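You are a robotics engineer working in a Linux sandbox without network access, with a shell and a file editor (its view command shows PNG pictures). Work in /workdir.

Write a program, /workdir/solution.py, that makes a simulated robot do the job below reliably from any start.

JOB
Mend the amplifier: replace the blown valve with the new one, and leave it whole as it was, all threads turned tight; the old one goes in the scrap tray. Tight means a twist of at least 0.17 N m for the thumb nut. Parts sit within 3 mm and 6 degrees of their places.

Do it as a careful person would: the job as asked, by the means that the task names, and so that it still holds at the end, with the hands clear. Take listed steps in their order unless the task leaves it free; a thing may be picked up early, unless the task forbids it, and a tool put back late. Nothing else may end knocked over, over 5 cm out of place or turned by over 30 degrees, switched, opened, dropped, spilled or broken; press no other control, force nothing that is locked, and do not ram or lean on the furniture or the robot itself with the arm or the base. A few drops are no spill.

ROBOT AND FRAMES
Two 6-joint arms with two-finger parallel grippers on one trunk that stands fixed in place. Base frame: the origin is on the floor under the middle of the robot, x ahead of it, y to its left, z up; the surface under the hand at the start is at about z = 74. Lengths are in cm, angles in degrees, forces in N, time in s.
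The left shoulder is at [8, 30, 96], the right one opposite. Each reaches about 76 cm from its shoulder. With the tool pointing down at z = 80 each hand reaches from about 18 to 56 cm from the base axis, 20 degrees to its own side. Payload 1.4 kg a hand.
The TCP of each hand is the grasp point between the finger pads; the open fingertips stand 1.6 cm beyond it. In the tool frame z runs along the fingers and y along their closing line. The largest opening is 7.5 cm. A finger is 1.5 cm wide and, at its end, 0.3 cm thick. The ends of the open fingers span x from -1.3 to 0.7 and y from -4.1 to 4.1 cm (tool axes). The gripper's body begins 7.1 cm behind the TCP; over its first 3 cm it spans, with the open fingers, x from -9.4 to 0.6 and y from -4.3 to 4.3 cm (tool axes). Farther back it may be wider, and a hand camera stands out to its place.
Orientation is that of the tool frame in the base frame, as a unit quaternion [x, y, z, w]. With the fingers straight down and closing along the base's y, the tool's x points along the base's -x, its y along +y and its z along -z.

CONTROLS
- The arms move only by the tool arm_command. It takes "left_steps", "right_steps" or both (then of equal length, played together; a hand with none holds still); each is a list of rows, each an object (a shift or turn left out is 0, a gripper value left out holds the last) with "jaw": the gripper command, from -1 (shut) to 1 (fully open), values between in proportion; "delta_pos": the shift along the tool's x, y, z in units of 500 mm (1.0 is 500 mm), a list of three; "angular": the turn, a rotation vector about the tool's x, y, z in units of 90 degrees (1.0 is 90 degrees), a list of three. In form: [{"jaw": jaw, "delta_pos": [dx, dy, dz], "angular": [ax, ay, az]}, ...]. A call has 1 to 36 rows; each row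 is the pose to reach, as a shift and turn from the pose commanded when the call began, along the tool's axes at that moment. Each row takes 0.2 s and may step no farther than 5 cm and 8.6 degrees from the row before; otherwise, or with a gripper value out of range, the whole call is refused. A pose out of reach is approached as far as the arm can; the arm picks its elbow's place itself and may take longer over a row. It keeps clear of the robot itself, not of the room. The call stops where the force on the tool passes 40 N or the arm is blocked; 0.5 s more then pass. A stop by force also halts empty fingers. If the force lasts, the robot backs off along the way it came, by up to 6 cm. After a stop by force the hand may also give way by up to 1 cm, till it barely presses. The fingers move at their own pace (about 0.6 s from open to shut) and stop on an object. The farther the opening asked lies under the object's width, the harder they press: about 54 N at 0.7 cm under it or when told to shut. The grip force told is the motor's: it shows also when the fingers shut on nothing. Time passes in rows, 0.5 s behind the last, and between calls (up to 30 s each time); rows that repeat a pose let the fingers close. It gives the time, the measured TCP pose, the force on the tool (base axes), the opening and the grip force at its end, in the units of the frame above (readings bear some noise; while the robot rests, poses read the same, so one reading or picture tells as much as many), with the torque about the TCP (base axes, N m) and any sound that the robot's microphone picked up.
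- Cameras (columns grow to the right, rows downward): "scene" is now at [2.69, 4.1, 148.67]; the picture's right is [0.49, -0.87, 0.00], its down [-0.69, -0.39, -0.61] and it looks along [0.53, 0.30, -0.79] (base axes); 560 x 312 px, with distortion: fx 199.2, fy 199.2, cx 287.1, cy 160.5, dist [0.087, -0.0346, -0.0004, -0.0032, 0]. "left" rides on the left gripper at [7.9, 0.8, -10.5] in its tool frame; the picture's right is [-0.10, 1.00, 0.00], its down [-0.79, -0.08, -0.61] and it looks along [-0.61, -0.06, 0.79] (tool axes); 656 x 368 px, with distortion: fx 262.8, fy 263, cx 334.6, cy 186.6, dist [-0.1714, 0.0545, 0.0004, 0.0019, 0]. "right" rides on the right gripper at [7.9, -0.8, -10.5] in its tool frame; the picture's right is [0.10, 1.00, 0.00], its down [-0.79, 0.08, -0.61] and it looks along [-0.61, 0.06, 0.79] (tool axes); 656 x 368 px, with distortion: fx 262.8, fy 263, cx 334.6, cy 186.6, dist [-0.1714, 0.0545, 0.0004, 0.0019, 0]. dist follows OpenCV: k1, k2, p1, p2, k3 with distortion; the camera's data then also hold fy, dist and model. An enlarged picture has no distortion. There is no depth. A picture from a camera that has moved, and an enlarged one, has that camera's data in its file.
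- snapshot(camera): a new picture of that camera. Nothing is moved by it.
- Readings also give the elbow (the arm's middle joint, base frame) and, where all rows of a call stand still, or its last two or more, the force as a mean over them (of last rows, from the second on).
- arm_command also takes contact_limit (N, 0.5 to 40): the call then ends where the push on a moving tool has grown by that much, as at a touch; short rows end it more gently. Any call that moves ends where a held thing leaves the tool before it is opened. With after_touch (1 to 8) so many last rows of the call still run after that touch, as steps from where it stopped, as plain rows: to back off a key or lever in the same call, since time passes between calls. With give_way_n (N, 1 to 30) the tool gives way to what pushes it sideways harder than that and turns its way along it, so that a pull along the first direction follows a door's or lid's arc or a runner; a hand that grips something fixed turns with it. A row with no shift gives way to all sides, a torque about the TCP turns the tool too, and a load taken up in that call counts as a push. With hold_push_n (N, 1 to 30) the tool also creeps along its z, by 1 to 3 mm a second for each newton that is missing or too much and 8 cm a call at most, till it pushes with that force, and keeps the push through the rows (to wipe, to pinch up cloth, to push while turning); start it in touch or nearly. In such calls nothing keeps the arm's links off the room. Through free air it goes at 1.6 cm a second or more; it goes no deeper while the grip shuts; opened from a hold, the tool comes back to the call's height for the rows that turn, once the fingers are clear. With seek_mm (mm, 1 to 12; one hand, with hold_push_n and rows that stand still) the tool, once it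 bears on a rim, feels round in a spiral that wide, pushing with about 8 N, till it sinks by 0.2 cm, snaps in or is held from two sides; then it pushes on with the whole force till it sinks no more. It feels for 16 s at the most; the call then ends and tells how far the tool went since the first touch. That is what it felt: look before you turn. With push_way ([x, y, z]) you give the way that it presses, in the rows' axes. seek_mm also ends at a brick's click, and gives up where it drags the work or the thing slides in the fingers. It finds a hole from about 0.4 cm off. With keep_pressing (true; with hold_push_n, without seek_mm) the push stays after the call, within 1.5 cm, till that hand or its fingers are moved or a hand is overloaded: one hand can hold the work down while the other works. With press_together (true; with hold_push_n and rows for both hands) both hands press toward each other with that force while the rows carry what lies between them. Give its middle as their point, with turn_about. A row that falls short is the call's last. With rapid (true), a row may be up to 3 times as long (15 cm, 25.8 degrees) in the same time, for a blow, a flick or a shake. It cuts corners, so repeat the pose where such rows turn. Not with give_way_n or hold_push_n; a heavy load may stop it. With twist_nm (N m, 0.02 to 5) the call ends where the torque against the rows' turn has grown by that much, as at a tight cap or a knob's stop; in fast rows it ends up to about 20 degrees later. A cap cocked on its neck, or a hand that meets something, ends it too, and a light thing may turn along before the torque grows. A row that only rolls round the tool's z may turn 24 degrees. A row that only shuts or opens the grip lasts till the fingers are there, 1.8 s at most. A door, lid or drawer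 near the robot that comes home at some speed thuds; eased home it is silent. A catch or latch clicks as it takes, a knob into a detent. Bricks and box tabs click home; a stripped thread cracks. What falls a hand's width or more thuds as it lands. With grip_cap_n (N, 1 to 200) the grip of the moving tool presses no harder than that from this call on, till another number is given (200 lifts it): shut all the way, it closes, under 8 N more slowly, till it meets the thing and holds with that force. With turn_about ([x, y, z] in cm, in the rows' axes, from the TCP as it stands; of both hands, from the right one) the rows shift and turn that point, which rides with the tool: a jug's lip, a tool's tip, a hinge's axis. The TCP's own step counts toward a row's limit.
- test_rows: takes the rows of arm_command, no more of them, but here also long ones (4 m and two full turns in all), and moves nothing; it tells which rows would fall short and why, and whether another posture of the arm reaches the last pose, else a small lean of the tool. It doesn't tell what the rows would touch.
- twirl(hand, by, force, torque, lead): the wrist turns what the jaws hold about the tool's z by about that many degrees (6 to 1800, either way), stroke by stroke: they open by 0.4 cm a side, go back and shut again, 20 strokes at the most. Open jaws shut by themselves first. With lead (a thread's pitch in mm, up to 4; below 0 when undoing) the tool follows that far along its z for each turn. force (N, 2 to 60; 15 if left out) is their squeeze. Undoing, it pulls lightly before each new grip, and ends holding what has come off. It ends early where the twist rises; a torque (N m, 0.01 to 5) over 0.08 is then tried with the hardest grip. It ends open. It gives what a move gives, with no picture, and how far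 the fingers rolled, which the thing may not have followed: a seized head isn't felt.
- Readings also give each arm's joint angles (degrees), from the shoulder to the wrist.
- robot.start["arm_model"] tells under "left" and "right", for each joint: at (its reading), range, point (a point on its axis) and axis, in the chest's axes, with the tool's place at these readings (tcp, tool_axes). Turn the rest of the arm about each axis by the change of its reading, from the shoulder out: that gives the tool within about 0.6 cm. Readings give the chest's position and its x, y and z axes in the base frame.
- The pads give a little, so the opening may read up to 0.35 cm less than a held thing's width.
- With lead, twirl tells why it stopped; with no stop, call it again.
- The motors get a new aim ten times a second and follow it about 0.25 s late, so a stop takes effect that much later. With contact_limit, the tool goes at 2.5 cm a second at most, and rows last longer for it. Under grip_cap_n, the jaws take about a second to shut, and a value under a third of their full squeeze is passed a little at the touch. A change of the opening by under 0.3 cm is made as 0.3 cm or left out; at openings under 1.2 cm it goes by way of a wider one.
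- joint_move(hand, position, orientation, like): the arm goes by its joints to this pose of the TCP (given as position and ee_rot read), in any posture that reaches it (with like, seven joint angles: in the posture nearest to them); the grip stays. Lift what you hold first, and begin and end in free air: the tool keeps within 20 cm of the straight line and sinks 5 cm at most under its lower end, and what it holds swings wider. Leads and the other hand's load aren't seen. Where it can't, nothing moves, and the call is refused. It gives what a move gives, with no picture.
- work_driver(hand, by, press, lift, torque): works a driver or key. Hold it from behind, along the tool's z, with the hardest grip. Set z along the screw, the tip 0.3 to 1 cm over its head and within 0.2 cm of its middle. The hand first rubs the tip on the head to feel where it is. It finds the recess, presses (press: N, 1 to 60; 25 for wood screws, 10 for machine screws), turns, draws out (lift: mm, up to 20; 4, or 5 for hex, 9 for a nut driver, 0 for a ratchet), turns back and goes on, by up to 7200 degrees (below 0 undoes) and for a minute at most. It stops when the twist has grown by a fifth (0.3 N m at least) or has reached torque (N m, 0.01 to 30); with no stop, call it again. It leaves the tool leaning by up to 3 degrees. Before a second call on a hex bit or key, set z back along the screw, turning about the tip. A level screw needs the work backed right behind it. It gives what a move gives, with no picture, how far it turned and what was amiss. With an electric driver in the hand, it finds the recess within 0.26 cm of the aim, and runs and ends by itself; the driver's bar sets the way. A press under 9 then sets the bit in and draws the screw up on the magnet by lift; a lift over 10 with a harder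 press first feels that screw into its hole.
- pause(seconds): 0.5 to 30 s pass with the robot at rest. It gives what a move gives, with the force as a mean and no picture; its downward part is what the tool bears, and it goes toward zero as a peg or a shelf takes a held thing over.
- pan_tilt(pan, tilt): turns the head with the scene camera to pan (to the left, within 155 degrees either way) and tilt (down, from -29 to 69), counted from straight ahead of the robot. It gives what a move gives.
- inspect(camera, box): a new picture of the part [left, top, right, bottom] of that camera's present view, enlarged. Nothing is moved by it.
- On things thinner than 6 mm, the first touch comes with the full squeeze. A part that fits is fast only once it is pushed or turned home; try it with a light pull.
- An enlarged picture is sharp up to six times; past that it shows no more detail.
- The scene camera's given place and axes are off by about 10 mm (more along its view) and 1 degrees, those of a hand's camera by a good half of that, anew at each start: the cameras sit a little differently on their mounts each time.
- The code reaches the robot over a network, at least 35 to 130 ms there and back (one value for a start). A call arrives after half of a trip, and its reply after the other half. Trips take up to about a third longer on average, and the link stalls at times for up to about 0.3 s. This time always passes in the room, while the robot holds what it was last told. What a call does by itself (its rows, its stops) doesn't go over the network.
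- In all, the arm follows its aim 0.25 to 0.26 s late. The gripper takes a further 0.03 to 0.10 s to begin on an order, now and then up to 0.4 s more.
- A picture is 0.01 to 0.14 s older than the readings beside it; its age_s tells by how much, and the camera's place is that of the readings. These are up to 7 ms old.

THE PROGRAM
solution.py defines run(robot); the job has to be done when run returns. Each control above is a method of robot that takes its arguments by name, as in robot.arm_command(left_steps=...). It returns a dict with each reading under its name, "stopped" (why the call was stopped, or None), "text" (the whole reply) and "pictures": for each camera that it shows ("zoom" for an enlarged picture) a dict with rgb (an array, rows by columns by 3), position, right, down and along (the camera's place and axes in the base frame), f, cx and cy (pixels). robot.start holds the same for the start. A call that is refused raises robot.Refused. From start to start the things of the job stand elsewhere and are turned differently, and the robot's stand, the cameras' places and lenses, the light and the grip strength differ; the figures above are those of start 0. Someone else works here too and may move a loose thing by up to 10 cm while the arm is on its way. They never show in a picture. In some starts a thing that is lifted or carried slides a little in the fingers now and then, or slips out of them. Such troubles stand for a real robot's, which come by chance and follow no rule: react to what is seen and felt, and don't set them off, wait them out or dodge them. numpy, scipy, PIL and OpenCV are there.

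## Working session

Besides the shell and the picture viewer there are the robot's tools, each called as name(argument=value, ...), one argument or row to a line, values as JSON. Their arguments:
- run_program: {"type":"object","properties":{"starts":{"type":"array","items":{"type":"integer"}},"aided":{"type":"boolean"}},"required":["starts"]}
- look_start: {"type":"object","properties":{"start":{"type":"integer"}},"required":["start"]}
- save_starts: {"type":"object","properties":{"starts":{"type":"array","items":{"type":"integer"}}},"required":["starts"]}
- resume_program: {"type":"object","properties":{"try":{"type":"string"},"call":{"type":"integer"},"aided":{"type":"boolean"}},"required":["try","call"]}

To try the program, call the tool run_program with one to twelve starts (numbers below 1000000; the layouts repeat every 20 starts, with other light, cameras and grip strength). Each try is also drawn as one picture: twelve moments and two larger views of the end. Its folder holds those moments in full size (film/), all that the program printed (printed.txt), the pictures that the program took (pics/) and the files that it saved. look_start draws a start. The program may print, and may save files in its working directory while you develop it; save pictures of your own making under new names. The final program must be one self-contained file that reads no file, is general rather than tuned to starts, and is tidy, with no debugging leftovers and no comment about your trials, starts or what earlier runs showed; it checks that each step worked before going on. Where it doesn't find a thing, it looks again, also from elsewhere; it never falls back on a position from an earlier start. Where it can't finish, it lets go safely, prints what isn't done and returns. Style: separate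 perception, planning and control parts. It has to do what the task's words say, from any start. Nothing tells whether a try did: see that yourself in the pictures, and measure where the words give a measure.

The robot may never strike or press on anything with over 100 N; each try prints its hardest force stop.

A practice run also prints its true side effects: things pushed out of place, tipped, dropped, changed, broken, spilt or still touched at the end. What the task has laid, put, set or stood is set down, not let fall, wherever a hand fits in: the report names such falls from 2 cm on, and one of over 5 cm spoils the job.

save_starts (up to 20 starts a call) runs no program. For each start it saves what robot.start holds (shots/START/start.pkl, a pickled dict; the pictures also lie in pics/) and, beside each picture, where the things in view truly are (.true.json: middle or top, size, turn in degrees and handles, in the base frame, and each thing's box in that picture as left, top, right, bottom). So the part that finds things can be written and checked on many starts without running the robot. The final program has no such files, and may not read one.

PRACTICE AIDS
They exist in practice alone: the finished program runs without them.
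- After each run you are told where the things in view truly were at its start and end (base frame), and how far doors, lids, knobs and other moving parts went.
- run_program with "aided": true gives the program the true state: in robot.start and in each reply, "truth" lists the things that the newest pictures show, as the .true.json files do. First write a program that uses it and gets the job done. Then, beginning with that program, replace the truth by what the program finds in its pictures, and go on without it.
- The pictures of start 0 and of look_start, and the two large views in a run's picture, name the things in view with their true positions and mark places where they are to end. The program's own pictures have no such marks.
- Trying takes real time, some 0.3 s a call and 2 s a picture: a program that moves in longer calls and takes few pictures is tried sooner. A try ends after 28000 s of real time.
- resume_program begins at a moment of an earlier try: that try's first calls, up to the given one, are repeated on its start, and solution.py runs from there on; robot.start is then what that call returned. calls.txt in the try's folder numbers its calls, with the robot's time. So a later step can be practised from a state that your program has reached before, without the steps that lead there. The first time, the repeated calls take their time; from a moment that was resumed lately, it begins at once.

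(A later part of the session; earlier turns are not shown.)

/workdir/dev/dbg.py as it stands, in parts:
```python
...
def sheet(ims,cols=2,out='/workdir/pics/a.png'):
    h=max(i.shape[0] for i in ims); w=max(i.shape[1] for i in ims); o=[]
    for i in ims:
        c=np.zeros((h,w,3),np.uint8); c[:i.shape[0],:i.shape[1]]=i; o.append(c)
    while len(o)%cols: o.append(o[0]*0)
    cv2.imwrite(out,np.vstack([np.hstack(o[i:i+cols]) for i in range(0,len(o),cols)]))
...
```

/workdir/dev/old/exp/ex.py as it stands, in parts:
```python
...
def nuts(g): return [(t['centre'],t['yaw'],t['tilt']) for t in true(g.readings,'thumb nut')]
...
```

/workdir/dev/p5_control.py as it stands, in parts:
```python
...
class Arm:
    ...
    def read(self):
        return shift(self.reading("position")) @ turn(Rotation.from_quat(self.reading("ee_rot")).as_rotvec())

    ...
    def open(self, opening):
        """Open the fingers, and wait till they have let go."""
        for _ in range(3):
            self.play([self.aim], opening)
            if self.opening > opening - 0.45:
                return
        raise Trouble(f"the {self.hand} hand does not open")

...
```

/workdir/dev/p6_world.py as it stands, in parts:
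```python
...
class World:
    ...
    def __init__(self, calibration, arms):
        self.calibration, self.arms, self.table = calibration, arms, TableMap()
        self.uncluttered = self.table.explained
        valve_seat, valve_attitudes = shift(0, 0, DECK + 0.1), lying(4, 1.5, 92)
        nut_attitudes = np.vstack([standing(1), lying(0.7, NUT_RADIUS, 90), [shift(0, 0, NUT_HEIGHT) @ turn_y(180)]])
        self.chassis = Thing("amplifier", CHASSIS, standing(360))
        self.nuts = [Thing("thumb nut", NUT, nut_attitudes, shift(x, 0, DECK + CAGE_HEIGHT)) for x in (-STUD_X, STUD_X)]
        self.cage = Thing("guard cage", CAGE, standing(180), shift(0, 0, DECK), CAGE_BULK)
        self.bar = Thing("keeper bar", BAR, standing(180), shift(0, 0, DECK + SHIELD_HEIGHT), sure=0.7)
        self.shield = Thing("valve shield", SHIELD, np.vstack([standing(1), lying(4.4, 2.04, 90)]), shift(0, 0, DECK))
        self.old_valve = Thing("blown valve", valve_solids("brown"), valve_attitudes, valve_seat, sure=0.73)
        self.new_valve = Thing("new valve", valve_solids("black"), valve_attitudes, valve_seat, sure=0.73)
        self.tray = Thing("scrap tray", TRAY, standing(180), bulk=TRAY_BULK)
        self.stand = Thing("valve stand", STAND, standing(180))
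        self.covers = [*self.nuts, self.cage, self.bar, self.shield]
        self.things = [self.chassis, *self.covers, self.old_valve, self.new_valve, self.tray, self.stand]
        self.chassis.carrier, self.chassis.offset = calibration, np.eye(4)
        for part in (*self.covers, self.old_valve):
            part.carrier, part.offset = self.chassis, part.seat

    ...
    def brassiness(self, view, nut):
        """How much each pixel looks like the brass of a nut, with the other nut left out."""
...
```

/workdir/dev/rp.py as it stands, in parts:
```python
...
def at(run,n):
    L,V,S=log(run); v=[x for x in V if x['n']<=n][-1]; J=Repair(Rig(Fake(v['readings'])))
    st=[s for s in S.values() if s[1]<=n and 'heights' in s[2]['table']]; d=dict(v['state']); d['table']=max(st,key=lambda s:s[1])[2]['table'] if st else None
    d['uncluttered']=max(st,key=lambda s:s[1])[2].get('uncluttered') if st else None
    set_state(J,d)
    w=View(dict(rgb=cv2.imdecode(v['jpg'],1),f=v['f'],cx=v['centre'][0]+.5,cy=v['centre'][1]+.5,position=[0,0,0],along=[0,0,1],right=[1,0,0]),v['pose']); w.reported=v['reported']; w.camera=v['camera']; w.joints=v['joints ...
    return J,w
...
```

```bash
cd /workdir/dev; for s in 60 62 64 66 70 72 73 78; do echo "--- $s"; grep "== DROP\|== GOT\|TROUBLE\|found thumb\|rescue(thumb nut)$\|Traceback" ../runs/034_start$s/trace.txt | sed 's/  */ /g; s/thumb nut/nut/g' | cut -c1-120; done
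```

```text
--- 60
 96 162.4 == DROP 0
 114 180.8 found nut at [43.57 42.07 74.66] err [-1.43 0.97 0.06] tilt 180.0/180
 114 180.8 rescue(nut)
 137 222.7 rescue(nut)
 159 253.1 rescue(nut)
 190 295.4 == GOT 0
 192 303.1 == DROP 1
 210 322.1 found nut at [50.66 43.73 74.66] err [-1.34 1.03 0.06] tilt 180.0/180
 210 322.1 rescue(nut)
 238 366.7 rescue(nut)
 256 394.6 rescue(nut)
 287 433.6 == GOT 1
 289 442.7 == DROP 2
 307 457.1 found nut at [43.71 37.42 88.25] err [-3.19 9.22 13.65] tilt 34.6/0
 346 495.9 == GOT 2
 348 506.8 == DROP 3
 366 523.0 found nut at [41.95 34.62 74.67] err [-1.35 0.82 0.07] tilt 0.0/0
 378 536.4 == GOT 3
--- 62
 94 162.1 == DROP 0
 114 184.3 found nut at [41.42 28.99 74.67] err [-1.18 0.49 0.07] tilt 0.0/0
 114 184.3 rescue(nut)
 148 226.6 == GOT 0
 150 232.7 == DROP 1
 169 247.9 found nut at [34.57 34.56 74.66] err [-1.23 0.56 0.06] tilt 180.0/180
 169 247.9 rescue(nut)
 191 284.1 rescue(nut)
 209 307.1 rescue(nut)
 238 346.8 == GOT 1
 240 354.1 == DROP 2
 258 367.1 found nut at [44.24 42.74 88.59] err [-1.36 29.84 -2.01] tilt 34.8/0
 326 416.9 !! TROUBLE cannot find the nut
 343 426.8 found nut at [44.24 42.74 88.59] err [-1.36 29.84 -2.01] tilt 34.8/0
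 410 475.9 !! TROUBLE cannot find the nut
 427 486.1 found nut at [44.24 42.74 88.59] err [-1.36 29.84 -2.01] tilt 34.8/0
 493 535.4 !! TROUBLE cannot find the nut
 510 545.3 found nut at [44.24 42.74 88.59] err [-1.36 29.84 -2.01] tilt 34.8/0
 577 595.0 !! TROUBLE cannot find the nut
--- 64
 151 213.8 == DROP 0
 169 235.5 found nut at [51.4 7.45 74.66] err [-0.6 1.15 0.06] tilt 180.0/180
 169 235.5 rescue(nut)
 188 268.2 rescue(nut)
 208 301.9 rescue(nut)
 241 355.9 == GOT 0
 243 366.7 == DROP 1
 261 388.7 found nut at [ 41.62 -24.65 74.66] err [0.42 0.35 0.06] tilt 180.0/180
 261 388.7 rescue(nut)
 281 428.4 rescue(nut)
 285 435.9 rescue(nut)
 289 437.5 rescue(nut)
 309 460.4 rescue(nut)
 344 505.2 == GOT 1
 347 523.5 == DROP 2
 365 546.0 found nut at [47.41 10.81 74.66] err [-0.69 0.91 0.06] tilt 180.0/180
 365 546.0 rescue(nut)
 386 578.1 rescue(nut)
 405 610.0 rescue(nut)
 443 680.4 == GOT 2
 445 687.4 == DROP 3
 463 707.3 found nut at [64.29 -4.22 74.66] err [-0.31 1.68 0.06] tilt 180.0/180
 463 707.3 rescue(nut)
 463 707.3 !! TROUBLE found no way to get at the nut
 472 712.2 found nut at [64.29 -4.22 74.66] err [-0.31 1.68 0.06] tilt 180.0/180
 472 712.2 rescue(nut)
 472 712.2 !! TROUBLE found no way to get at the nut
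 481 717.1 found nut at [64.29 -4.22 74.66] err [-0.31 1.68 0.06] tilt 180.0/180
 481 717.1 rescue(nut)
 481 717.1 !! TROUBLE found no way to get at the nut
 490 722.0 found nut at [64.29 -4.22 74.66] err [-0.31 1.68 0.06] tilt 180.0/180
 490 722.0 rescue(nut)
 490 722.0 !! TROUBLE found no way to get at the nut
--- 66
 90 154.6 == DROP 0
 108 177.1 found nut at [42.06 34.07 74.66] err [ 0.96 -0.63 0.06] tilt 180.0/180
 108 177.1 rescue(nut)
 130 211.0 rescue(nut)
 150 246.6 rescue(nut)
 185 293.0 == GOT 0
 187 298.7 == DROP 1
 205 319.6 found nut at [33.72 26.66 74.66] err [ 0.82 -0.54 0.06] tilt 180.0/180
 205 319.6 rescue(nut)
 226 356.9 rescue(nut)
 247 387.1 rescue(nut)
 278 426.6 == GOT 1
 280 434.3 == DROP 2
 298 452.4 found nut at [39.24 40.44 74.66] err [ 0.84 -0.46 0.06] tilt 180.0/180
 298 452.4 rescue(nut)
 320 488.1 rescue(nut)
 339 508.2 rescue(nut)
 360 543.4 rescue(nut)
 390 585.7 == GOT 2
 392 593.1 == DROP 3
 410 608.3 found nut at [47.68 36.92 74.66] err [ 0.98 -0.58 0.06] tilt 180.0/180
 410 608.3 rescue(nut)
 431 640.1 rescue(nut)
 452 668.3 rescue(nut)
 483 709.3 == GOT 3
--- 70
 118 183.7 == DROP 0
 136 196.6 found nut at [55.5 -9.93 80.44] err [-1.2 6.07 5.84] tilt 34.7/180
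 166 217.8 rescue(nut)
 166 217.8 !! TROUBLE found no way to get at the nut
 175 223.9 found nut at [ 56.65 -15.62 74.66] err [-0.05 0.38 0.06] tilt 180.0/180
 175 223.9 rescue(nut)
 175 223.9 !! TROUBLE found no way to get at the nut
 184 229.8 found nut at [ 56.65 -15.62 74.66] err [-0.05 0.38 0.06] tilt 180.0/180
 184 229.8 rescue(nut)
 184 229.8 !! TROUBLE found no way to get at the nut
 193 235.8 found nut at [ 56.65 -15.62 74.66] err [-0.05 0.38 0.06] tilt 180.0/180
 193 235.8 rescue(nut)
 193 235.8 !! TROUBLE found no way to get at the nut
--- 72
 93 155.3 == DROP 0
 111 176.8 found nut at [33.4 9.55 74.67] err [ 0.6 -0.15 0.07] tilt 0.0/0
 121 190.4 == GOT 0
 123 201.9 == DROP 1
 141 217.8 found nut at [43.86 36.25 75.23] err [0.26 0.25 0.03] tilt 90.0/90
 141 217.8 rescue(nut)
 159 249.0 rescue(nut)
 187 292.7 == GOT 1
 189 303.2 == DROP 2
 211 329.5 found nut at [34.37 21.12 75.23] err [0.37 0.12 0.03] tilt 90.0/90
 211 329.5 rescue(nut)
 215 343.8 !! TROUBLE the nut is not where it was
 232 366.2 found nut at [34.48 21. 75.23] err [0.48 0. 0.03] tilt 90.0/90
 232 366.2 rescue(nut)
 237 375.0 !! TROUBLE the nut is not where it was
 254 396.4 found nut at [34.48 20.99 75.23] err [ 0.48 -0.01 0.03] tilt 90.0/90
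 254 396.4 rescue(nut)
 258 405.3 !! TROUBLE the nut is not where it was
 275 427.8 found nut at [34.48 21.02 75.23] err [0.48 0.02 0.03] tilt 90.0/90
 275 427.8 rescue(nut)
 279 436.8 !! TROUBLE the nut is not where it was
--- 73
 92 165.4 == DROP 0
 110 187.1 found nut at [45.52 43.45 74.66] err [ 1.22 -0.35 0.06] tilt 180.0/180
 110 187.1 rescue(nut)
 132 225.8 rescue(nut)
 150 250.7 rescue(nut)
 178 291.3 == GOT 0
 180 297.5 == DROP 1
 198 319.6 found nut at [41.46 40.6 74.66] err [ 1.26 -0.3 0.06] tilt 180.0/180
 198 319.6 rescue(nut)
 221 360.1 rescue(nut)
 242 389.7 rescue(nut)
 272 430.3 == GOT 1
 274 436.4 == DROP 2
 292 452.9 found nut at [50.48 49.35 74.67] err [ 1.18 -0.05 0.07] tilt 0.0/0
 303 465.0 == GOT 2
 305 471.6 == DROP 3
 323 491.8 found nut at [42.14 40.33 74.66] err [ 1.34 -0.27 0.06] tilt 180.0/180
 323 491.8 rescue(nut)
 345 535.3 rescue(nut)
 362 561.9 rescue(nut)
 395 603.3 == GOT 3
--- 78
 91 160.4 == DROP 0
 109 179.7 found nut at [45.68 35.49 74.67] err [-0.82 0.79 0.07] tilt 0.0/0
 122 193.8 == GOT 0
 124 200.1 == DROP 1
 142 218.8 found nut at [72.63 36.62 75.23] err [-0.17 1.22 0.03] tilt 90.0/90
 142 218.8 rescue(nut)
 166 258.1 rescue(nut)
 188 286.4 rescue(nut)
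 217 324.2 == GOT 1
 219 335.2 == DROP 2
 237 350.2 found nut at [44.99 37.67 88.25] err [ 0.29 -5.53 13.65] tilt 34.9/180
 270 368.3 rescue(nut)
 279 377.4 !! TROUBLE the nut is not where it was
 296 388.9 found nut at [43.64 43.97 74.66] err [-1.06 0.77 0.06] tilt 180.0/180
 332 409.7 rescue(nut)
 336 417.2 !! TROUBLE the nut is not where it was
 353 430.0 found nut at [43.7 44.06 74.66] err [-1. 0.86 0.06] tilt 180.0/180
 420 500.9 !! TROUBLE cannot find the nut
 437 511.3 found nut at [32.81 5.04 75.23] err [-14.49 -1.46 -15.37] tilt 90.0/0
 474 534.5 rescue(nut)
 478 539.1 !! TROUBLE the nut is not where it was
```

```bash
cd /workdir/dev; sed -n '/== DROP 2/,$p' ../runs/034_start72/trace.txt | sed 's/  */ /g; s/thumb nut/nut/g' | cut -c1-150 | head -32;  sed -n '/== DROP 2/,$p' ../runs/034_start78/trace.txt | sed 's/  */ /g; s/thumb nut/nut/g' | cut -c1-150 | head -90
```

```text
 189 303.2 == DROP 2
 190 305.7 recover(nut)
 190 305.7 back_off()
 192 312.8 travel(left, @[ 23.2 54.6 102. ]) -> None 
 196 314.6 survey((amplifier), (nut))
 200 315.9 learn scene fit 0.94/617 surprise 0.4
 200 315.9 observe_amplifier(view200) -> True 
 201 315.9 find_near(scene, nut, @[22.1 24.2 74. ]) -> nut at [31.75 10.94 88.12] err [-14.65 3.44 -2.48] tilt 29.7/0 
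 202 315.9 find_near(scene, nut, @[38.4 23.6 79.4]) -> nut at [31.75 10.94 88.12] err [-14.65 3.44 -2.48] tilt 29.7/0 
 204 320.9 travel(left, @[30.4 29. 82.9], 7.50) -> None 
 205 320.9 find_near(left, nut, @[33.6 20.9 75.2]) -> nut at [34.19 20.94 75.23] err [ 0.19 -0.06 0.03] tilt 90.0/90 
 206 325.1 travel(left, @[29.1 14.3 90.9], 7.50) -> None 
 207 325.1 find_near(left, nut, @[33.6 20.9 75.2]) -> nut at [34.37 21.12 75.23] err [0.37 0.12 0.03] tilt 90.0/90 
 207 325.1 look_closely(nut) -> nut at [34.37 21.12 75.23] err [0.37 0.12 0.03] tilt 90.0/90 
 207 325.1 find_near(scene, nut, @[34.5 21.1 74. ]) -> nut at [34.37 21.12 75.23] err [0.37 0.12 0.03] tilt 90.0/90 
 207 325.1 find_in(view199, nut) -> nut at [34.37 21.12 75.23] err [0.37 0.12 0.03] tilt 90.0/90 
 208 328.4 travel(left, @[ 23.2 54.6 102. ]) -> None 
 211 329.5 found nut at [34.37 21.12 75.23] err [0.37 0.12 0.03] tilt 90.0/90
 211 329.5 bring(nut, .)
 211 329.5 transfer(nut, .) -> None 
 211 329.5 rescue(nut)
 211 329.5 rescue(nut) -> (right cost 5 open 3.8 pinch [0. 0. 0.8] tilt 45,@[33.8 6.9 74.4]) cpu 1.7
 213 343.8 travel(right, @[33.5 20.9 80.3], 3.75) -> None cpu 2.5
 214 343.8 fit_resting(view214, nut, @[35. 21.3 75.2], 0.60, 4) -> fit 0.02/226 
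 215 343.8 find_in(view215, nut) -> nut at [34.37 21.12 75.23] err [0.37 0.12 0.03] tilt 90.0/90 
 215 343.8 !! TROUBLE the nut is not where it was
 215 343.8 recover(nut)
 215 343.8 back_off()
 218 353.9 travel(right, @[ 23.2 -54.6 102. ]) -> None 
 221 354.9 survey((amplifier), (nut))
 225 356.2 learn scene fit 0.95/619 surprise 0.3
 225 356.2 observe_amplifier(view225) -> True 
 219 335.2 == DROP 2
 220 337.8 recover(nut)
 220 337.8 back_off()
 222 344.5 travel(left, @[ 23.2 54.6 102. ]) -> None 
 226 346.4 survey((amplifier), (nut))
 230 347.7 learn scene fit 0.95/600 surprise 0.4
 230 347.7 observe_amplifier(view230) -> True 
 231 347.7 find_near(scene, nut, @[21.7 36.1 74. ]) -> nut at [44.99 37.67 88.25] err [ 0.29 -5.53 13.65] tilt 34.9/180 
 232 347.7 find_near(scene, nut, @[21.5 47.4 74. ]) -> nut at [44.99 37.67 88.25] err [ 0.29 -5.53 13.65] tilt 34.9/180 
 233 347.7 find_near(scene, nut, @[20.7 32.5 74. ]) -> nut at [44.99 37.67 88.25] err [ 0.29 -5.53 13.65] tilt 34.9/180 
 234 347.7 find_near(scene, nut, @[20.7 38.6 74. ]) -> nut at [44.99 37.67 88.25] err [ 0.29 -5.53 13.65] tilt 34.9/180 
 234 347.7 find_in(view229, nut) -> nut at [44.99 37.67 88.25] err [ 0.29 -5.53 13.65] tilt 34.9/180 
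 237 350.2 found nut at [44.99 37.67 88.25] err [ 0.29 -5.53 13.65] tilt 34.9/180
 237 350.2 bring(nut, .)
 237 350.2 survey((amplifier,nut))
 241 352.0 learn scene fit 0.94/600 surprise 0.3
 241 352.0 observe_amplifier(view241) -> True 
 242 352.0 find_near(scene, nut, @[22.4 25.3 74. ]) -> nut at [44.99 37.67 88.25] err [ 0.29 -5.53 13.65] tilt 34.9/180 
 243 352.0 find_near(scene, nut, @[23.5 22.7 74. ]) -> nut at [44.99 37.67 88.25] err [ 0.29 -5.53 13.65] tilt 34.9/180 
 244 352.0 find_near(scene, nut, @[23.4 34.1 74. ]) -> nut at [44.99 37.67 88.25] err [ 0.29 -5.53 13.65] tilt 34.9/180 
 245 352.0 find_near(scene, nut, @[21.3 35. 74. ]) -> nut at [44.99 37.67 88.25] err [ 0.29 -5.53 13.65] tilt 34.9/180 
 245 352.0 find_in(view240, nut) -> nut at [44.99 37.67 88.25] err [ 0.29 -5.53 13.65] tilt 34.9/180 
 249 354.8 find_near(scene, nut, @[22.8 42. 74. ]) -> nut at [44.99 37.67 88.25] err [ 0.29 -5.53 13.65] tilt 34.9/180 
 250 354.8 find_near(scene, nut, @[21.4 38.5 74. ]) -> nut at [44.99 37.67 88.25] err [ 0.29 -5.53 13.65] tilt 34.9/180 
 251 354.8 find_near(scene, nut, @[22.3 27.7 74. ]) -> nut at [44.99 37.67 88.25] err [ 0.29 -5.53 13.65] tilt 34.9/180 
 252 354.8 find_near(scene, nut, @[21.4 50.3 74. ]) -> nut at [44.99 37.67 88.25] err [ 0.29 -5.53 13.65] tilt 34.9/180 
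 252 354.8 find_in(view248, nut) -> nut at [44.99 37.67 88.25] err [ 0.29 -5.53 13.65] tilt 34.9/180 
 256 357.4 find_near(scene, nut, @[20.9 39.7 74. ]) -> nut at [44.99 37.67 88.25] err [ 0.29 -5.53 13.65] tilt 34.9/180 
 257 357.4 find_near(scene, nut, @[22. 22.7 74. ]) -> nut at [44.99 37.67 88.25] err [ 0.29 -5.53 13.65] tilt 34.9/180 
 258 357.4 find_near(scene, nut, @[23.3 42.6 74. ]) -> nut at [44.99 37.67 88.25] err [ 0.29 -5.53 13.65] tilt 34.9/180 
 259 357.4 find_near(scene, nut, @[22.6 29.2 74. ]) -> nut at [44.99 37.67 88.25] err [ 0.29 -5.53 13.65] tilt 34.9/180 
 259 357.4 find_in(view255, nut) -> nut at [44.99 37.67 88.25] err [ 0.29 -5.53 13.65] tilt 34.9/180 
 260 361.2 travel(left, @[33.5 20.7 94.8], 7.50) -> None 
 262 361.2 find_near(left, nut, @[ 60.9 -10.6 75.9]) -> nut at [44.99 37.67 88.25] err [ 0.29 -5.53 13.65] tilt 34.9/180 
 263 361.2 find_near(left, nut, @[ 61. -15.9 75.9]) -> nut at [44.99 37.67 88.25] err [ 0.29 -5.53 13.65] tilt 34.9/180 
 263 361.2 find_in(view261, nut) -> nut at [44.99 37.67 88.25] err [ 0.29 -5.53 13.65] tilt 34.9/180 
 264 363.2 travel(left, @[30.6 33.2 87.9], 7.50) -> None 
 266 363.2 find_near(left, nut, @[43.7 44. 74. ]) -> nut at [43.79 44. 74.66] err [-0.91 0.8 0.06] tilt 180.0/180 
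 266 363.2 find_in(view265, nut) -> nut at [43.79 44. 74.66] err [-0.91 0.8 0.06] tilt 180.0/180 
 267 366.9 travel(left, @[ 23.2 54.6 102. ]) -> None 
 270 368.3 transfer(nut, .) -> None 
 270 368.3 rescue(nut)
 270 368.3 rescue(nut) -> (left cost 53 open 3.8 pinch [-0.03 -0.17 0.55] tilt 35,@[44. 35.4 75.7]) 
 271 374.3 travel(left, @[43.9 43.4 80.1], 3.75) -> None 
 272 374.3 fit_resting(view272, nut, @[43.8 44. 75.3], 0.60, 4) -> fit 0.88/134 
 272 374.3 sight(nut, left) -> nut at [43.64 43.97 74.66] err [-1.06 0.77 0.06] tilt 180.0/180 
 275 376.3 fit_resting(view275, nut, @[43.6 44. 75.3], 0.60, 4) -> fit 0.10/195 
 275 376.3 seems_moved(left, nut) -> True nut at [43.64 43.97 74.66] err [-1.06 0.77 0.06] tilt 180.0/180 
 277 377.4 fit_resting(view277, nut, @[43.6 44. 75.3], 0.60, 4) -> fit 0.10/195 
 279 377.4 find_near(left, nut, @[43.6 44. 74. ]) -> nut at [43.64 43.97 74.66] err [-1.06 0.77 0.06] tilt 180.0/180 
 279 377.4 find_in(view278, nut) -> nut at [43.64 43.97 74.66] err [-1.06 0.77 0.06] tilt 180.0/180 
 279 377.4 !! TROUBLE the nut is not where it was
 279 377.4 recover(nut)
 279 377.4 back_off()
 281 383.3 travel(left, @[ 23.2 54.6 102. ]) -> None 
 285 385.2 survey((amplifier), (nut))
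 289 386.6 learn scene fit 0.94/599 surprise 0.3
 289 386.6 observe_amplifier(view289) -> True 
 290 386.6 find_near(scene, nut, @[22.7 34.2 74. ]) -> nut at [43.64 43.97 74.66] err [-1.06 0.77 0.06] tilt 180.0/180 
 291 386.6 find_near(scene, nut, @[23.1 37.3 74. ]) -> nut at [43.64 43.97 74.66] err [-1.06 0.77 0.06] tilt 180.0/180 
 292 386.6 find_near(scene, nut, @[22.7 29.2 74. ]) -> nut at [43.64 43.97 74.66] err [-1.06 0.77 0.06] tilt 180.0/180 
 293 386.6 find_near(scene, nut, @[ 61.2 -11.6 75.9]) -> nut at [43.64 43.97 74.66] err [-1.06 0.77 0.06] tilt 180.0/180 
 293 386.6 find_in(view288, nut) -> nut at [43.64 43.97 74.66] err [-1.06 0.77 0.06] tilt 180.0/180 
 296 388.9 found nut at [43.64 43.97 74.66] err [-1.06 0.77 0.06] tilt 180.0/180
 296 388.9 bring(nut, .)
 296 388.9 survey((amplifier,nut))
 300 390.7 learn scene fit 0.95/601 surprise 0.3
 300 390.7 observe_amplifier(view300) -> True 
 301 390.7 find_near(scene, nut, @[22.4 25. 74. ]) -> nut at [43.64 43.97 74.66] err [-1.06 0.77 0.06] tilt 180.0/180 
 302 390.7 find_near(scene, nut, @[22.9 34.3 74. ]) -> nut at [43.64 43.97 74.66] err [-1.06 0.77 0.06] tilt 180.0/180 
 303 390.7 find_near(scene, nut, @[22.2 32.2 74. ]) -> nut at [43.64 43.97 74.66] err [-1.06 0.77 0.06] tilt 180.0/180 
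 304 390.7 find_near(scene, nut, @[20.8 32.2 74. ]) -> nut at [43.64 43.97 74.66] err [-1.06 0.77 0.06] tilt 180.0/180 
 304 390.7 find_in(view299, nut) -> nut at [43.64 43.97 74.66] err [-1.06 0.77 0.06] tilt 180.0/180 
 308 393.4 find_near(scene, nut, @[21.3 38.7 74. ]) -> nut at [43.64 43.97 74.66] err [-1.06 0.77 0.06] tilt 180.0/180 
 309 393.4 find_near(scene, nut, @[22.3 33. 74. ]) -> nut at [43.64 43.97 74.66] err [-1.06 0.77 0.06] tilt 180.0/180 
 310 393.4 find_near(scene, nut, @[21.9 26.7 74. ]) -> nut at [43.64 43.97 74.66] err [-1.06 0.77 0.06] tilt 180.0/180 
 311 393.4 find_near(scene, nut, @[ 61.2 -11.5 75.9]) -> nut at [43.64 43.97 74.66] err [-1.06 0.77 0.06] tilt 180.0/180 
 311 393.4 find_in(view307, nut) -> nut at [43.64 43.97 74.66] err [-1.06 0.77 0.06] tilt 180.0/180 
 315 396.1 find_near(scene, nut, @[22.3 23.4 74. ]) -> nut at [43.64 43.97 74.66] err [-1.06 0.77 0.06] tilt 180.0/180 
 316 396.1 find_near(scene, nut, @[20.6 38.8 74. ]) -> nut at [43.64 43.97 74.66] err [-1.06 0.77 0.06] tilt 180.0/180 
 317 396.1 find_near(scene, nut, @[21.2 33.7 74. ]) -> nut at [43.64 43.97 74.66] err [-1.06 0.77 0.06] tilt 180.0/180 
 318 396.1 find_near(scene, nut, @[21.4 36.4 74. ]) -> nut at [43.64 43.97 74.66] err [-1.06 0.77 0.06] tilt 180.0/180 
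 318 396.1 find_in(view314, nut) -> nut at [43.64 43.97 74.66] err [-1.06 0.77 0.06] tilt 180.0/180 
 319 400.7 travel(left, @[33.5 20.7 94.8], 7.50) -> None 
 321 400.7 find_near(left, nut, @[ 60.9 -10.7 75.9]) -> nut at [43.64 43.97 74.66] err [-1.06 0.77 0.06] tilt 180.0/180 
 322 400.7 find_near(left, nut, @[ 60.9 -10.7 75.9]) -> nut at [43.64 43.97 74.66] err [-1.06 0.77 0.06] tilt 180.0/180 
 323 400.7 find_near(left, nut, @[ 61.1 -15.9 75.9]) -> nut at [43.64 43.97 74.66] err [-1.06 0.77 0.06] tilt 180.0/180 
 323 400.7 find_in(view320, nut) -> nut at [43.64 43.97 74.66] err [-1.06 0.77 0.06] tilt 180.0/180 
 324 402.8 travel(left, @[26.9 34.5 92.4], 7.50) -> None 
 327 405.5 travel(left, @[33.2 44.7 80. ], 7.50) -> None 
```

```bash
cd /workdir/dev; cat dbg.py | head -40; cat > t.py <<'E'
exec(open('/workdir/dev/rp.py').read())
ims=[]
for run,n in (('034_start72',214),('034_start78',229),('034_start78',272),('034_start78',275)):
    J,w=at(run,n); W=J.world; nut=W.nuts[0]
    b=W.brassiness(w,nut)
    ims.append(w.rgb.astype(np.uint8)); ims.append(np.dstack([np.clip(b*500,0,255),(b>0.17)*120,(b>0.26)*200]).astype(np.uint8))
sheet(ims,2)
E
OMP_NUM_THREADS=1 python3 t.py; grep -n "def without_glare" -A12 p2_fit.py; sed -n 1,12p p3_models.py; grep -n "COLOURS" -A8 p2_fit.py | head -30
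```

```text
import pickle,glob,os,sys,time
np.set_printoptions(precision=2,suppress=True,linewidth=170)
def overlay(view,bodies,others=(),scale=2,gamma=0.6,spacing=4,crop=None,text=None,flip=False):
    im=(255*(np.clip(view.rgb,0,255)/255)**gamma).astype(np.uint8)[...,::-1]
    im=np.ascontiguousarray(cv2.resize(im,None,fx=scale,fy=scale,interpolation=cv2.INTER_CUBIC))
    for k,(p,s) in enumerate(bodies):
        e=Edges(view,p,s,list(others)+[b for j,b in enumerate(bodies) if j!=k],spacing)
        for q,sg in zip(e.pixels,e.signed):
            cv2.circle(im,tuple(np.rint(((q+.5)*scale-.5)*16).astype(int).tolist()),10,(0,255,0) if sg else (255,255,0),-1,cv2.LINE_AA,4)
    if crop is not None: im=np.ascontiguousarray(im[int(crop[1]*scale):int(crop[3]*scale),int(crop[0]*scale):int(crop[2]*scale)])
    if flip: im=np.ascontiguousarray(im[::-1,::-1])
    if text: cv2.putText(im,text,(4,16),0,0.55,(0,255,255),1)
    return im
def sheet(ims,cols=2,out='/workdir/pics/a.png'):
    h=max(i.shape[0] for i in ims); w=max(i.shape[1] for i in ims); o=[]
    for i in ims:
        c=np.zeros((h,w,3),np.uint8); c[:i.shape[0],:i.shape[1]]=i; o.append(c)
    while len(o)%cols: o.append(o[0]*0)
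    cv2.imwrite(out,np.vstack([np.hstack(o[i:i+cols]) for i in range(0,len(o),cols)]))
def tw(T):
    t=to_twist(T); return np.r_[t[:3],np.degrees(t[3:])]
def true(r,name): return [t for t in r.get('truth',[]) if t['name']==name and 'centre' in t]
def true_amp(r):
    c=true(r,'guard cage')[0]; a=true(r,'valve amplifier')[0]
    return shift(c['centre'][0],c['centre'][1],74)@turn_z(c['yaw'])
193:    def without_glare(self):
194-        """The same view, with what is blinding white painted as brass."""
195-        dulled = copy.copy(self)
196-        glare = np.clip((self.rgb[..., 1:2] - 185) / 30, 0, 1) * np.clip((self.rgb[..., :1] - 215) / 25, 0, 1)
197-        dulled.rgb, dulled._blurred = self.rgb + glare * (1.3 * np.float32(COLOURS["brass"]) - self.rgb), {}
198-        return dulled
199-
200-    def project(self, points):
201-        """Pixels and depths of base-frame points."""
202-        local = apply(inverse(self.pose), points)
203-        depth = local[..., 2]
204-        return self.centre + self.f * local[..., :2] / np.maximum(depth, 0.1)[..., None], depth
205-


# =============================================================================
# Perception: shapes of the parts. The amplifier's frame stands on the table under
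# the middle socket, x along the row of valves, y toward the back.
# =============================================================================

TABLE = 74.0
DECK, SOCKET_TOP = 5.4, 6.85
STUD_X, STUD_TOP = 6.8, 17.3
NUT_RADIUS, NUT_HEIGHT, COLLAR = 1.23, 1.3, 0.3
CAGE_HEIGHT, HANDLE_HEIGHT = 10.6, 2.0
7:COLOURS = {
8-    "black": (34, 32, 30), "slate": (55, 54, 54), "cream": (160, 148, 116),
9-    "brass": (135, 97, 27), "brown": (76, 48, 34), "red": (70, 16, 11),
10-    "steel": (132, 126, 117), "china": (175, 168, 155), "wood": (169, 130, 81),
11-    "blue": (46, 74, 120), "glass": (76, 71, 64), "table": (130, 128, 125),
12-    "knurl": (112, 80, 24), "groove": (58, 50, 42), "maroon": (42, 9, 7),
13-}
14-
15-
--
197:        dulled.rgb, dulled._blurred = self.rgb + glare * (1.3 * np.float32(COLOURS["brass"]) - self.rgb), {}
198-        return dulled
199-
200-    def project(self, points):
201-        """Pixels and depths of base-frame points."""
202-        local = apply(inverse(self.pose), points)
203-        depth = local[..., 2]
204-        return self.centre + self.f * local[..., :2] / np.maximum(depth, 0.1)[..., None], depth
205-
--
283:        before, after = (np.array([COLOURS[n] for n in names[seen]], float).reshape(-1, 3)
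284-                         for names in (names0, names1))
285-        self.points, self.pixels, self.normals = points[keep], pixels[keep], normals[keep]
286-        self.owners = [owners[i] for i in keep]
287-        self.own_side = np.where((names1 == own)[seen], 1, -1)
288-        self.own_warmth = warmth(np.where(self.own_side[:, None] > 0, after, before))
289-        self.signed = np.abs(np.log(after / before)).max(1, initial=0) > 0.8
290-        self.contrast = unit(after - before)
291-        hue = after / after.mean(1, keepdims=True) - before / before.mean(1, keepdims=True)
```

View /workdir/pics/a.png

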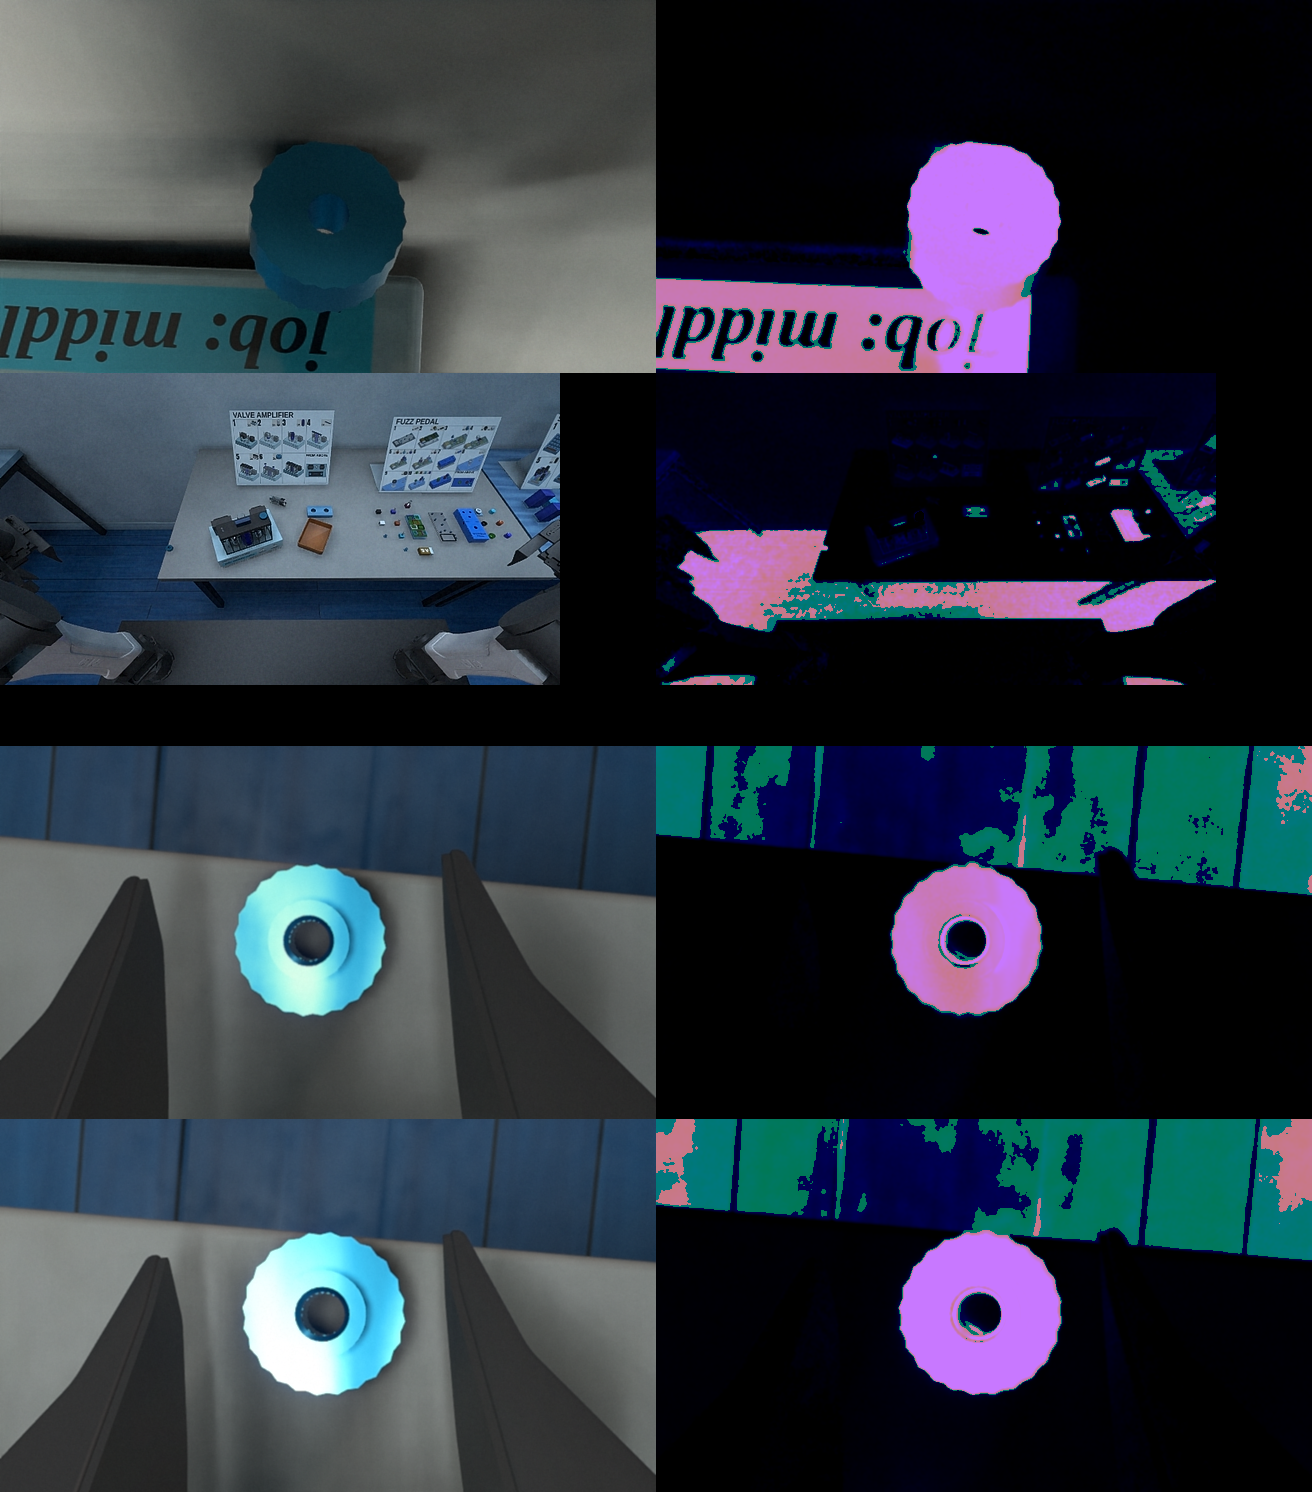

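```bash
cd /workdir/dev; sed -n 165,250p p2_fit.py; grep -n "class Fit" -A14 p2_fit.py
```

```text
def bounding_ball(solids):
    corners = corners_of(solids)
    middle = (corners.min(0) + corners.max(0)) / 2
    return middle, 1.25 * np.linalg.norm(corners - middle, axis=1).max()


def camera_pose(picture):
    """The camera's pose as the robot reports it: x right, y down, z along."""
    return frame(picture["position"], picture["along"], picture["right"])


class View:
    """A picture without distortion and the pose that its camera is believed to have."""

    def __init__(self, picture, pose=None):
        self.rgb = np.asarray(picture["rgb"], np.float32)
        self.f = float(picture["f"])
        self.centre = np.array([picture["cx"], picture["cy"]], float) - 0.5
        self.size = np.array(self.rgb.shape[1::-1])
        self.reported = camera_pose(picture)
        self.pose = self.reported if pose is None else pose
        self.table_colour, self._blurred = None, {}

    def blurred(self, sigma):
        if sigma not in self._blurred:
            self._blurred[sigma] = cv2.GaussianBlur(self.rgb, (0, 0), sigma)
        return self._blurred[sigma]

    def without_glare(self):
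        """The same view, with what is blinding white painted as brass."""
        dulled = copy.copy(self)
        glare = np.clip((self.rgb[..., 1:2] - 185) / 30, 0, 1) * np.clip((self.rgb[..., :1] - 215) / 25, 0, 1)
        dulled.rgb, dulled._blurred = self.rgb + glare * (1.3 * np.float32(COLOURS["brass"]) - self.rgb), {}
        return dulled

    def project(self, points):
        """Pixels and depths of base-frame points."""
        local = apply(inverse(self.pose), points)
        depth = local[..., 2]
        return self.centre + self.f * local[..., :2] / np.maximum(depth, 0.1)[..., None], depth

    def rays(self, pixels):
        """Base-frame directions through pixels, each of depth 1."""
        flat = (np.asarray(pixels, float) - self.centre) / self.f
        return np.concatenate([flat, np.ones_like(flat[..., :1])], -1) @ self.pose[:3, :3].T

    def on_plane(self, pixels, height):
        """Where the rays through pixels meet a level plane."""
        rays, eye = self.rays(pixels), self.pose[:3, 3]
        return eye + rays * ((height - eye[2]) / np.minimum(rays[..., 2:], -1e-3))

    def contains(self, pixels, margin=0):
        return ((pixels >= margin) & (pixels <= self.size - 1 - margin)).all(-1)

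    def colours(self, pixels, sigma=0.7):
        """Colours at a two-dimensional array of pixels."""
        pixels = pixels.astype(np.float32)
        return cv2.remap(self.blurred(sigma), pixels[..., 0], pixels[..., 1], cv2.INTER_LINEAR,
                         borderMode=cv2.BORDER_REPLICATE)

    def outline(self, pose, solids):
        """A mask of the pixels that a body covers."""
        mask = np.zeros(self.rgb.shape[:2], np.uint8)
        for solid in solids:
            pixels = np.rint(self.project(apply(pose, solid.corners))[0]).astype(np.int32)
            cv2.fillConvexPoly(mask, cv2.convexHull(pixels), 1)
        return mask > 0

    def cast(self, pixels, bodies):
        """Depth and colour name of what the (pose, solids) pairs show at pixels."""
        rays = self.rays(pixels)
        depth, names = np.full(len(rays), np.inf), np.full(len(rays), "table", dtype=object)
        for pose, solids in bodies:
            eye, local = apply(inverse(pose), self.pose[:3, 3]), rays @ pose[:3, :3]
            middle, radius = bounding_ball(solids)
            near = np.flatnonzero(np.linalg.norm(np.cross(unit(local), middle - eye), axis=1) < radius)
            for solid in solids if len(near) else ():
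                distance = solid.hit(eye, local[near])
                nearer = distance < depth[near]
                depth[near[nearer]], names[near[nearer]] = distance[nearer], solid.colour
        return depth, names


class Edges:
    """The edges that a body should show in a view, and those found near them."""

324:class Fit:
325-    """A body's fitted pose, its base-frame covariance, and how well pictures bear it out."""
326-
327-    def __init__(self, pose, covariance=None, support=0.0, amount=0.0, score=-np.inf):
328-        self.pose, self.covariance = pose, covariance
329-        self.support, self.amount, self.score = support, amount, score
330-
331-
332-class EdgeMatch:
333-    """The linearised problem of laying predicted edges on found ones."""
334-
335-    FLOOR = 0.12
336-    SHARED = 0.15
337-
338-    def __init__(self, edges, scales, prior, offset):
```

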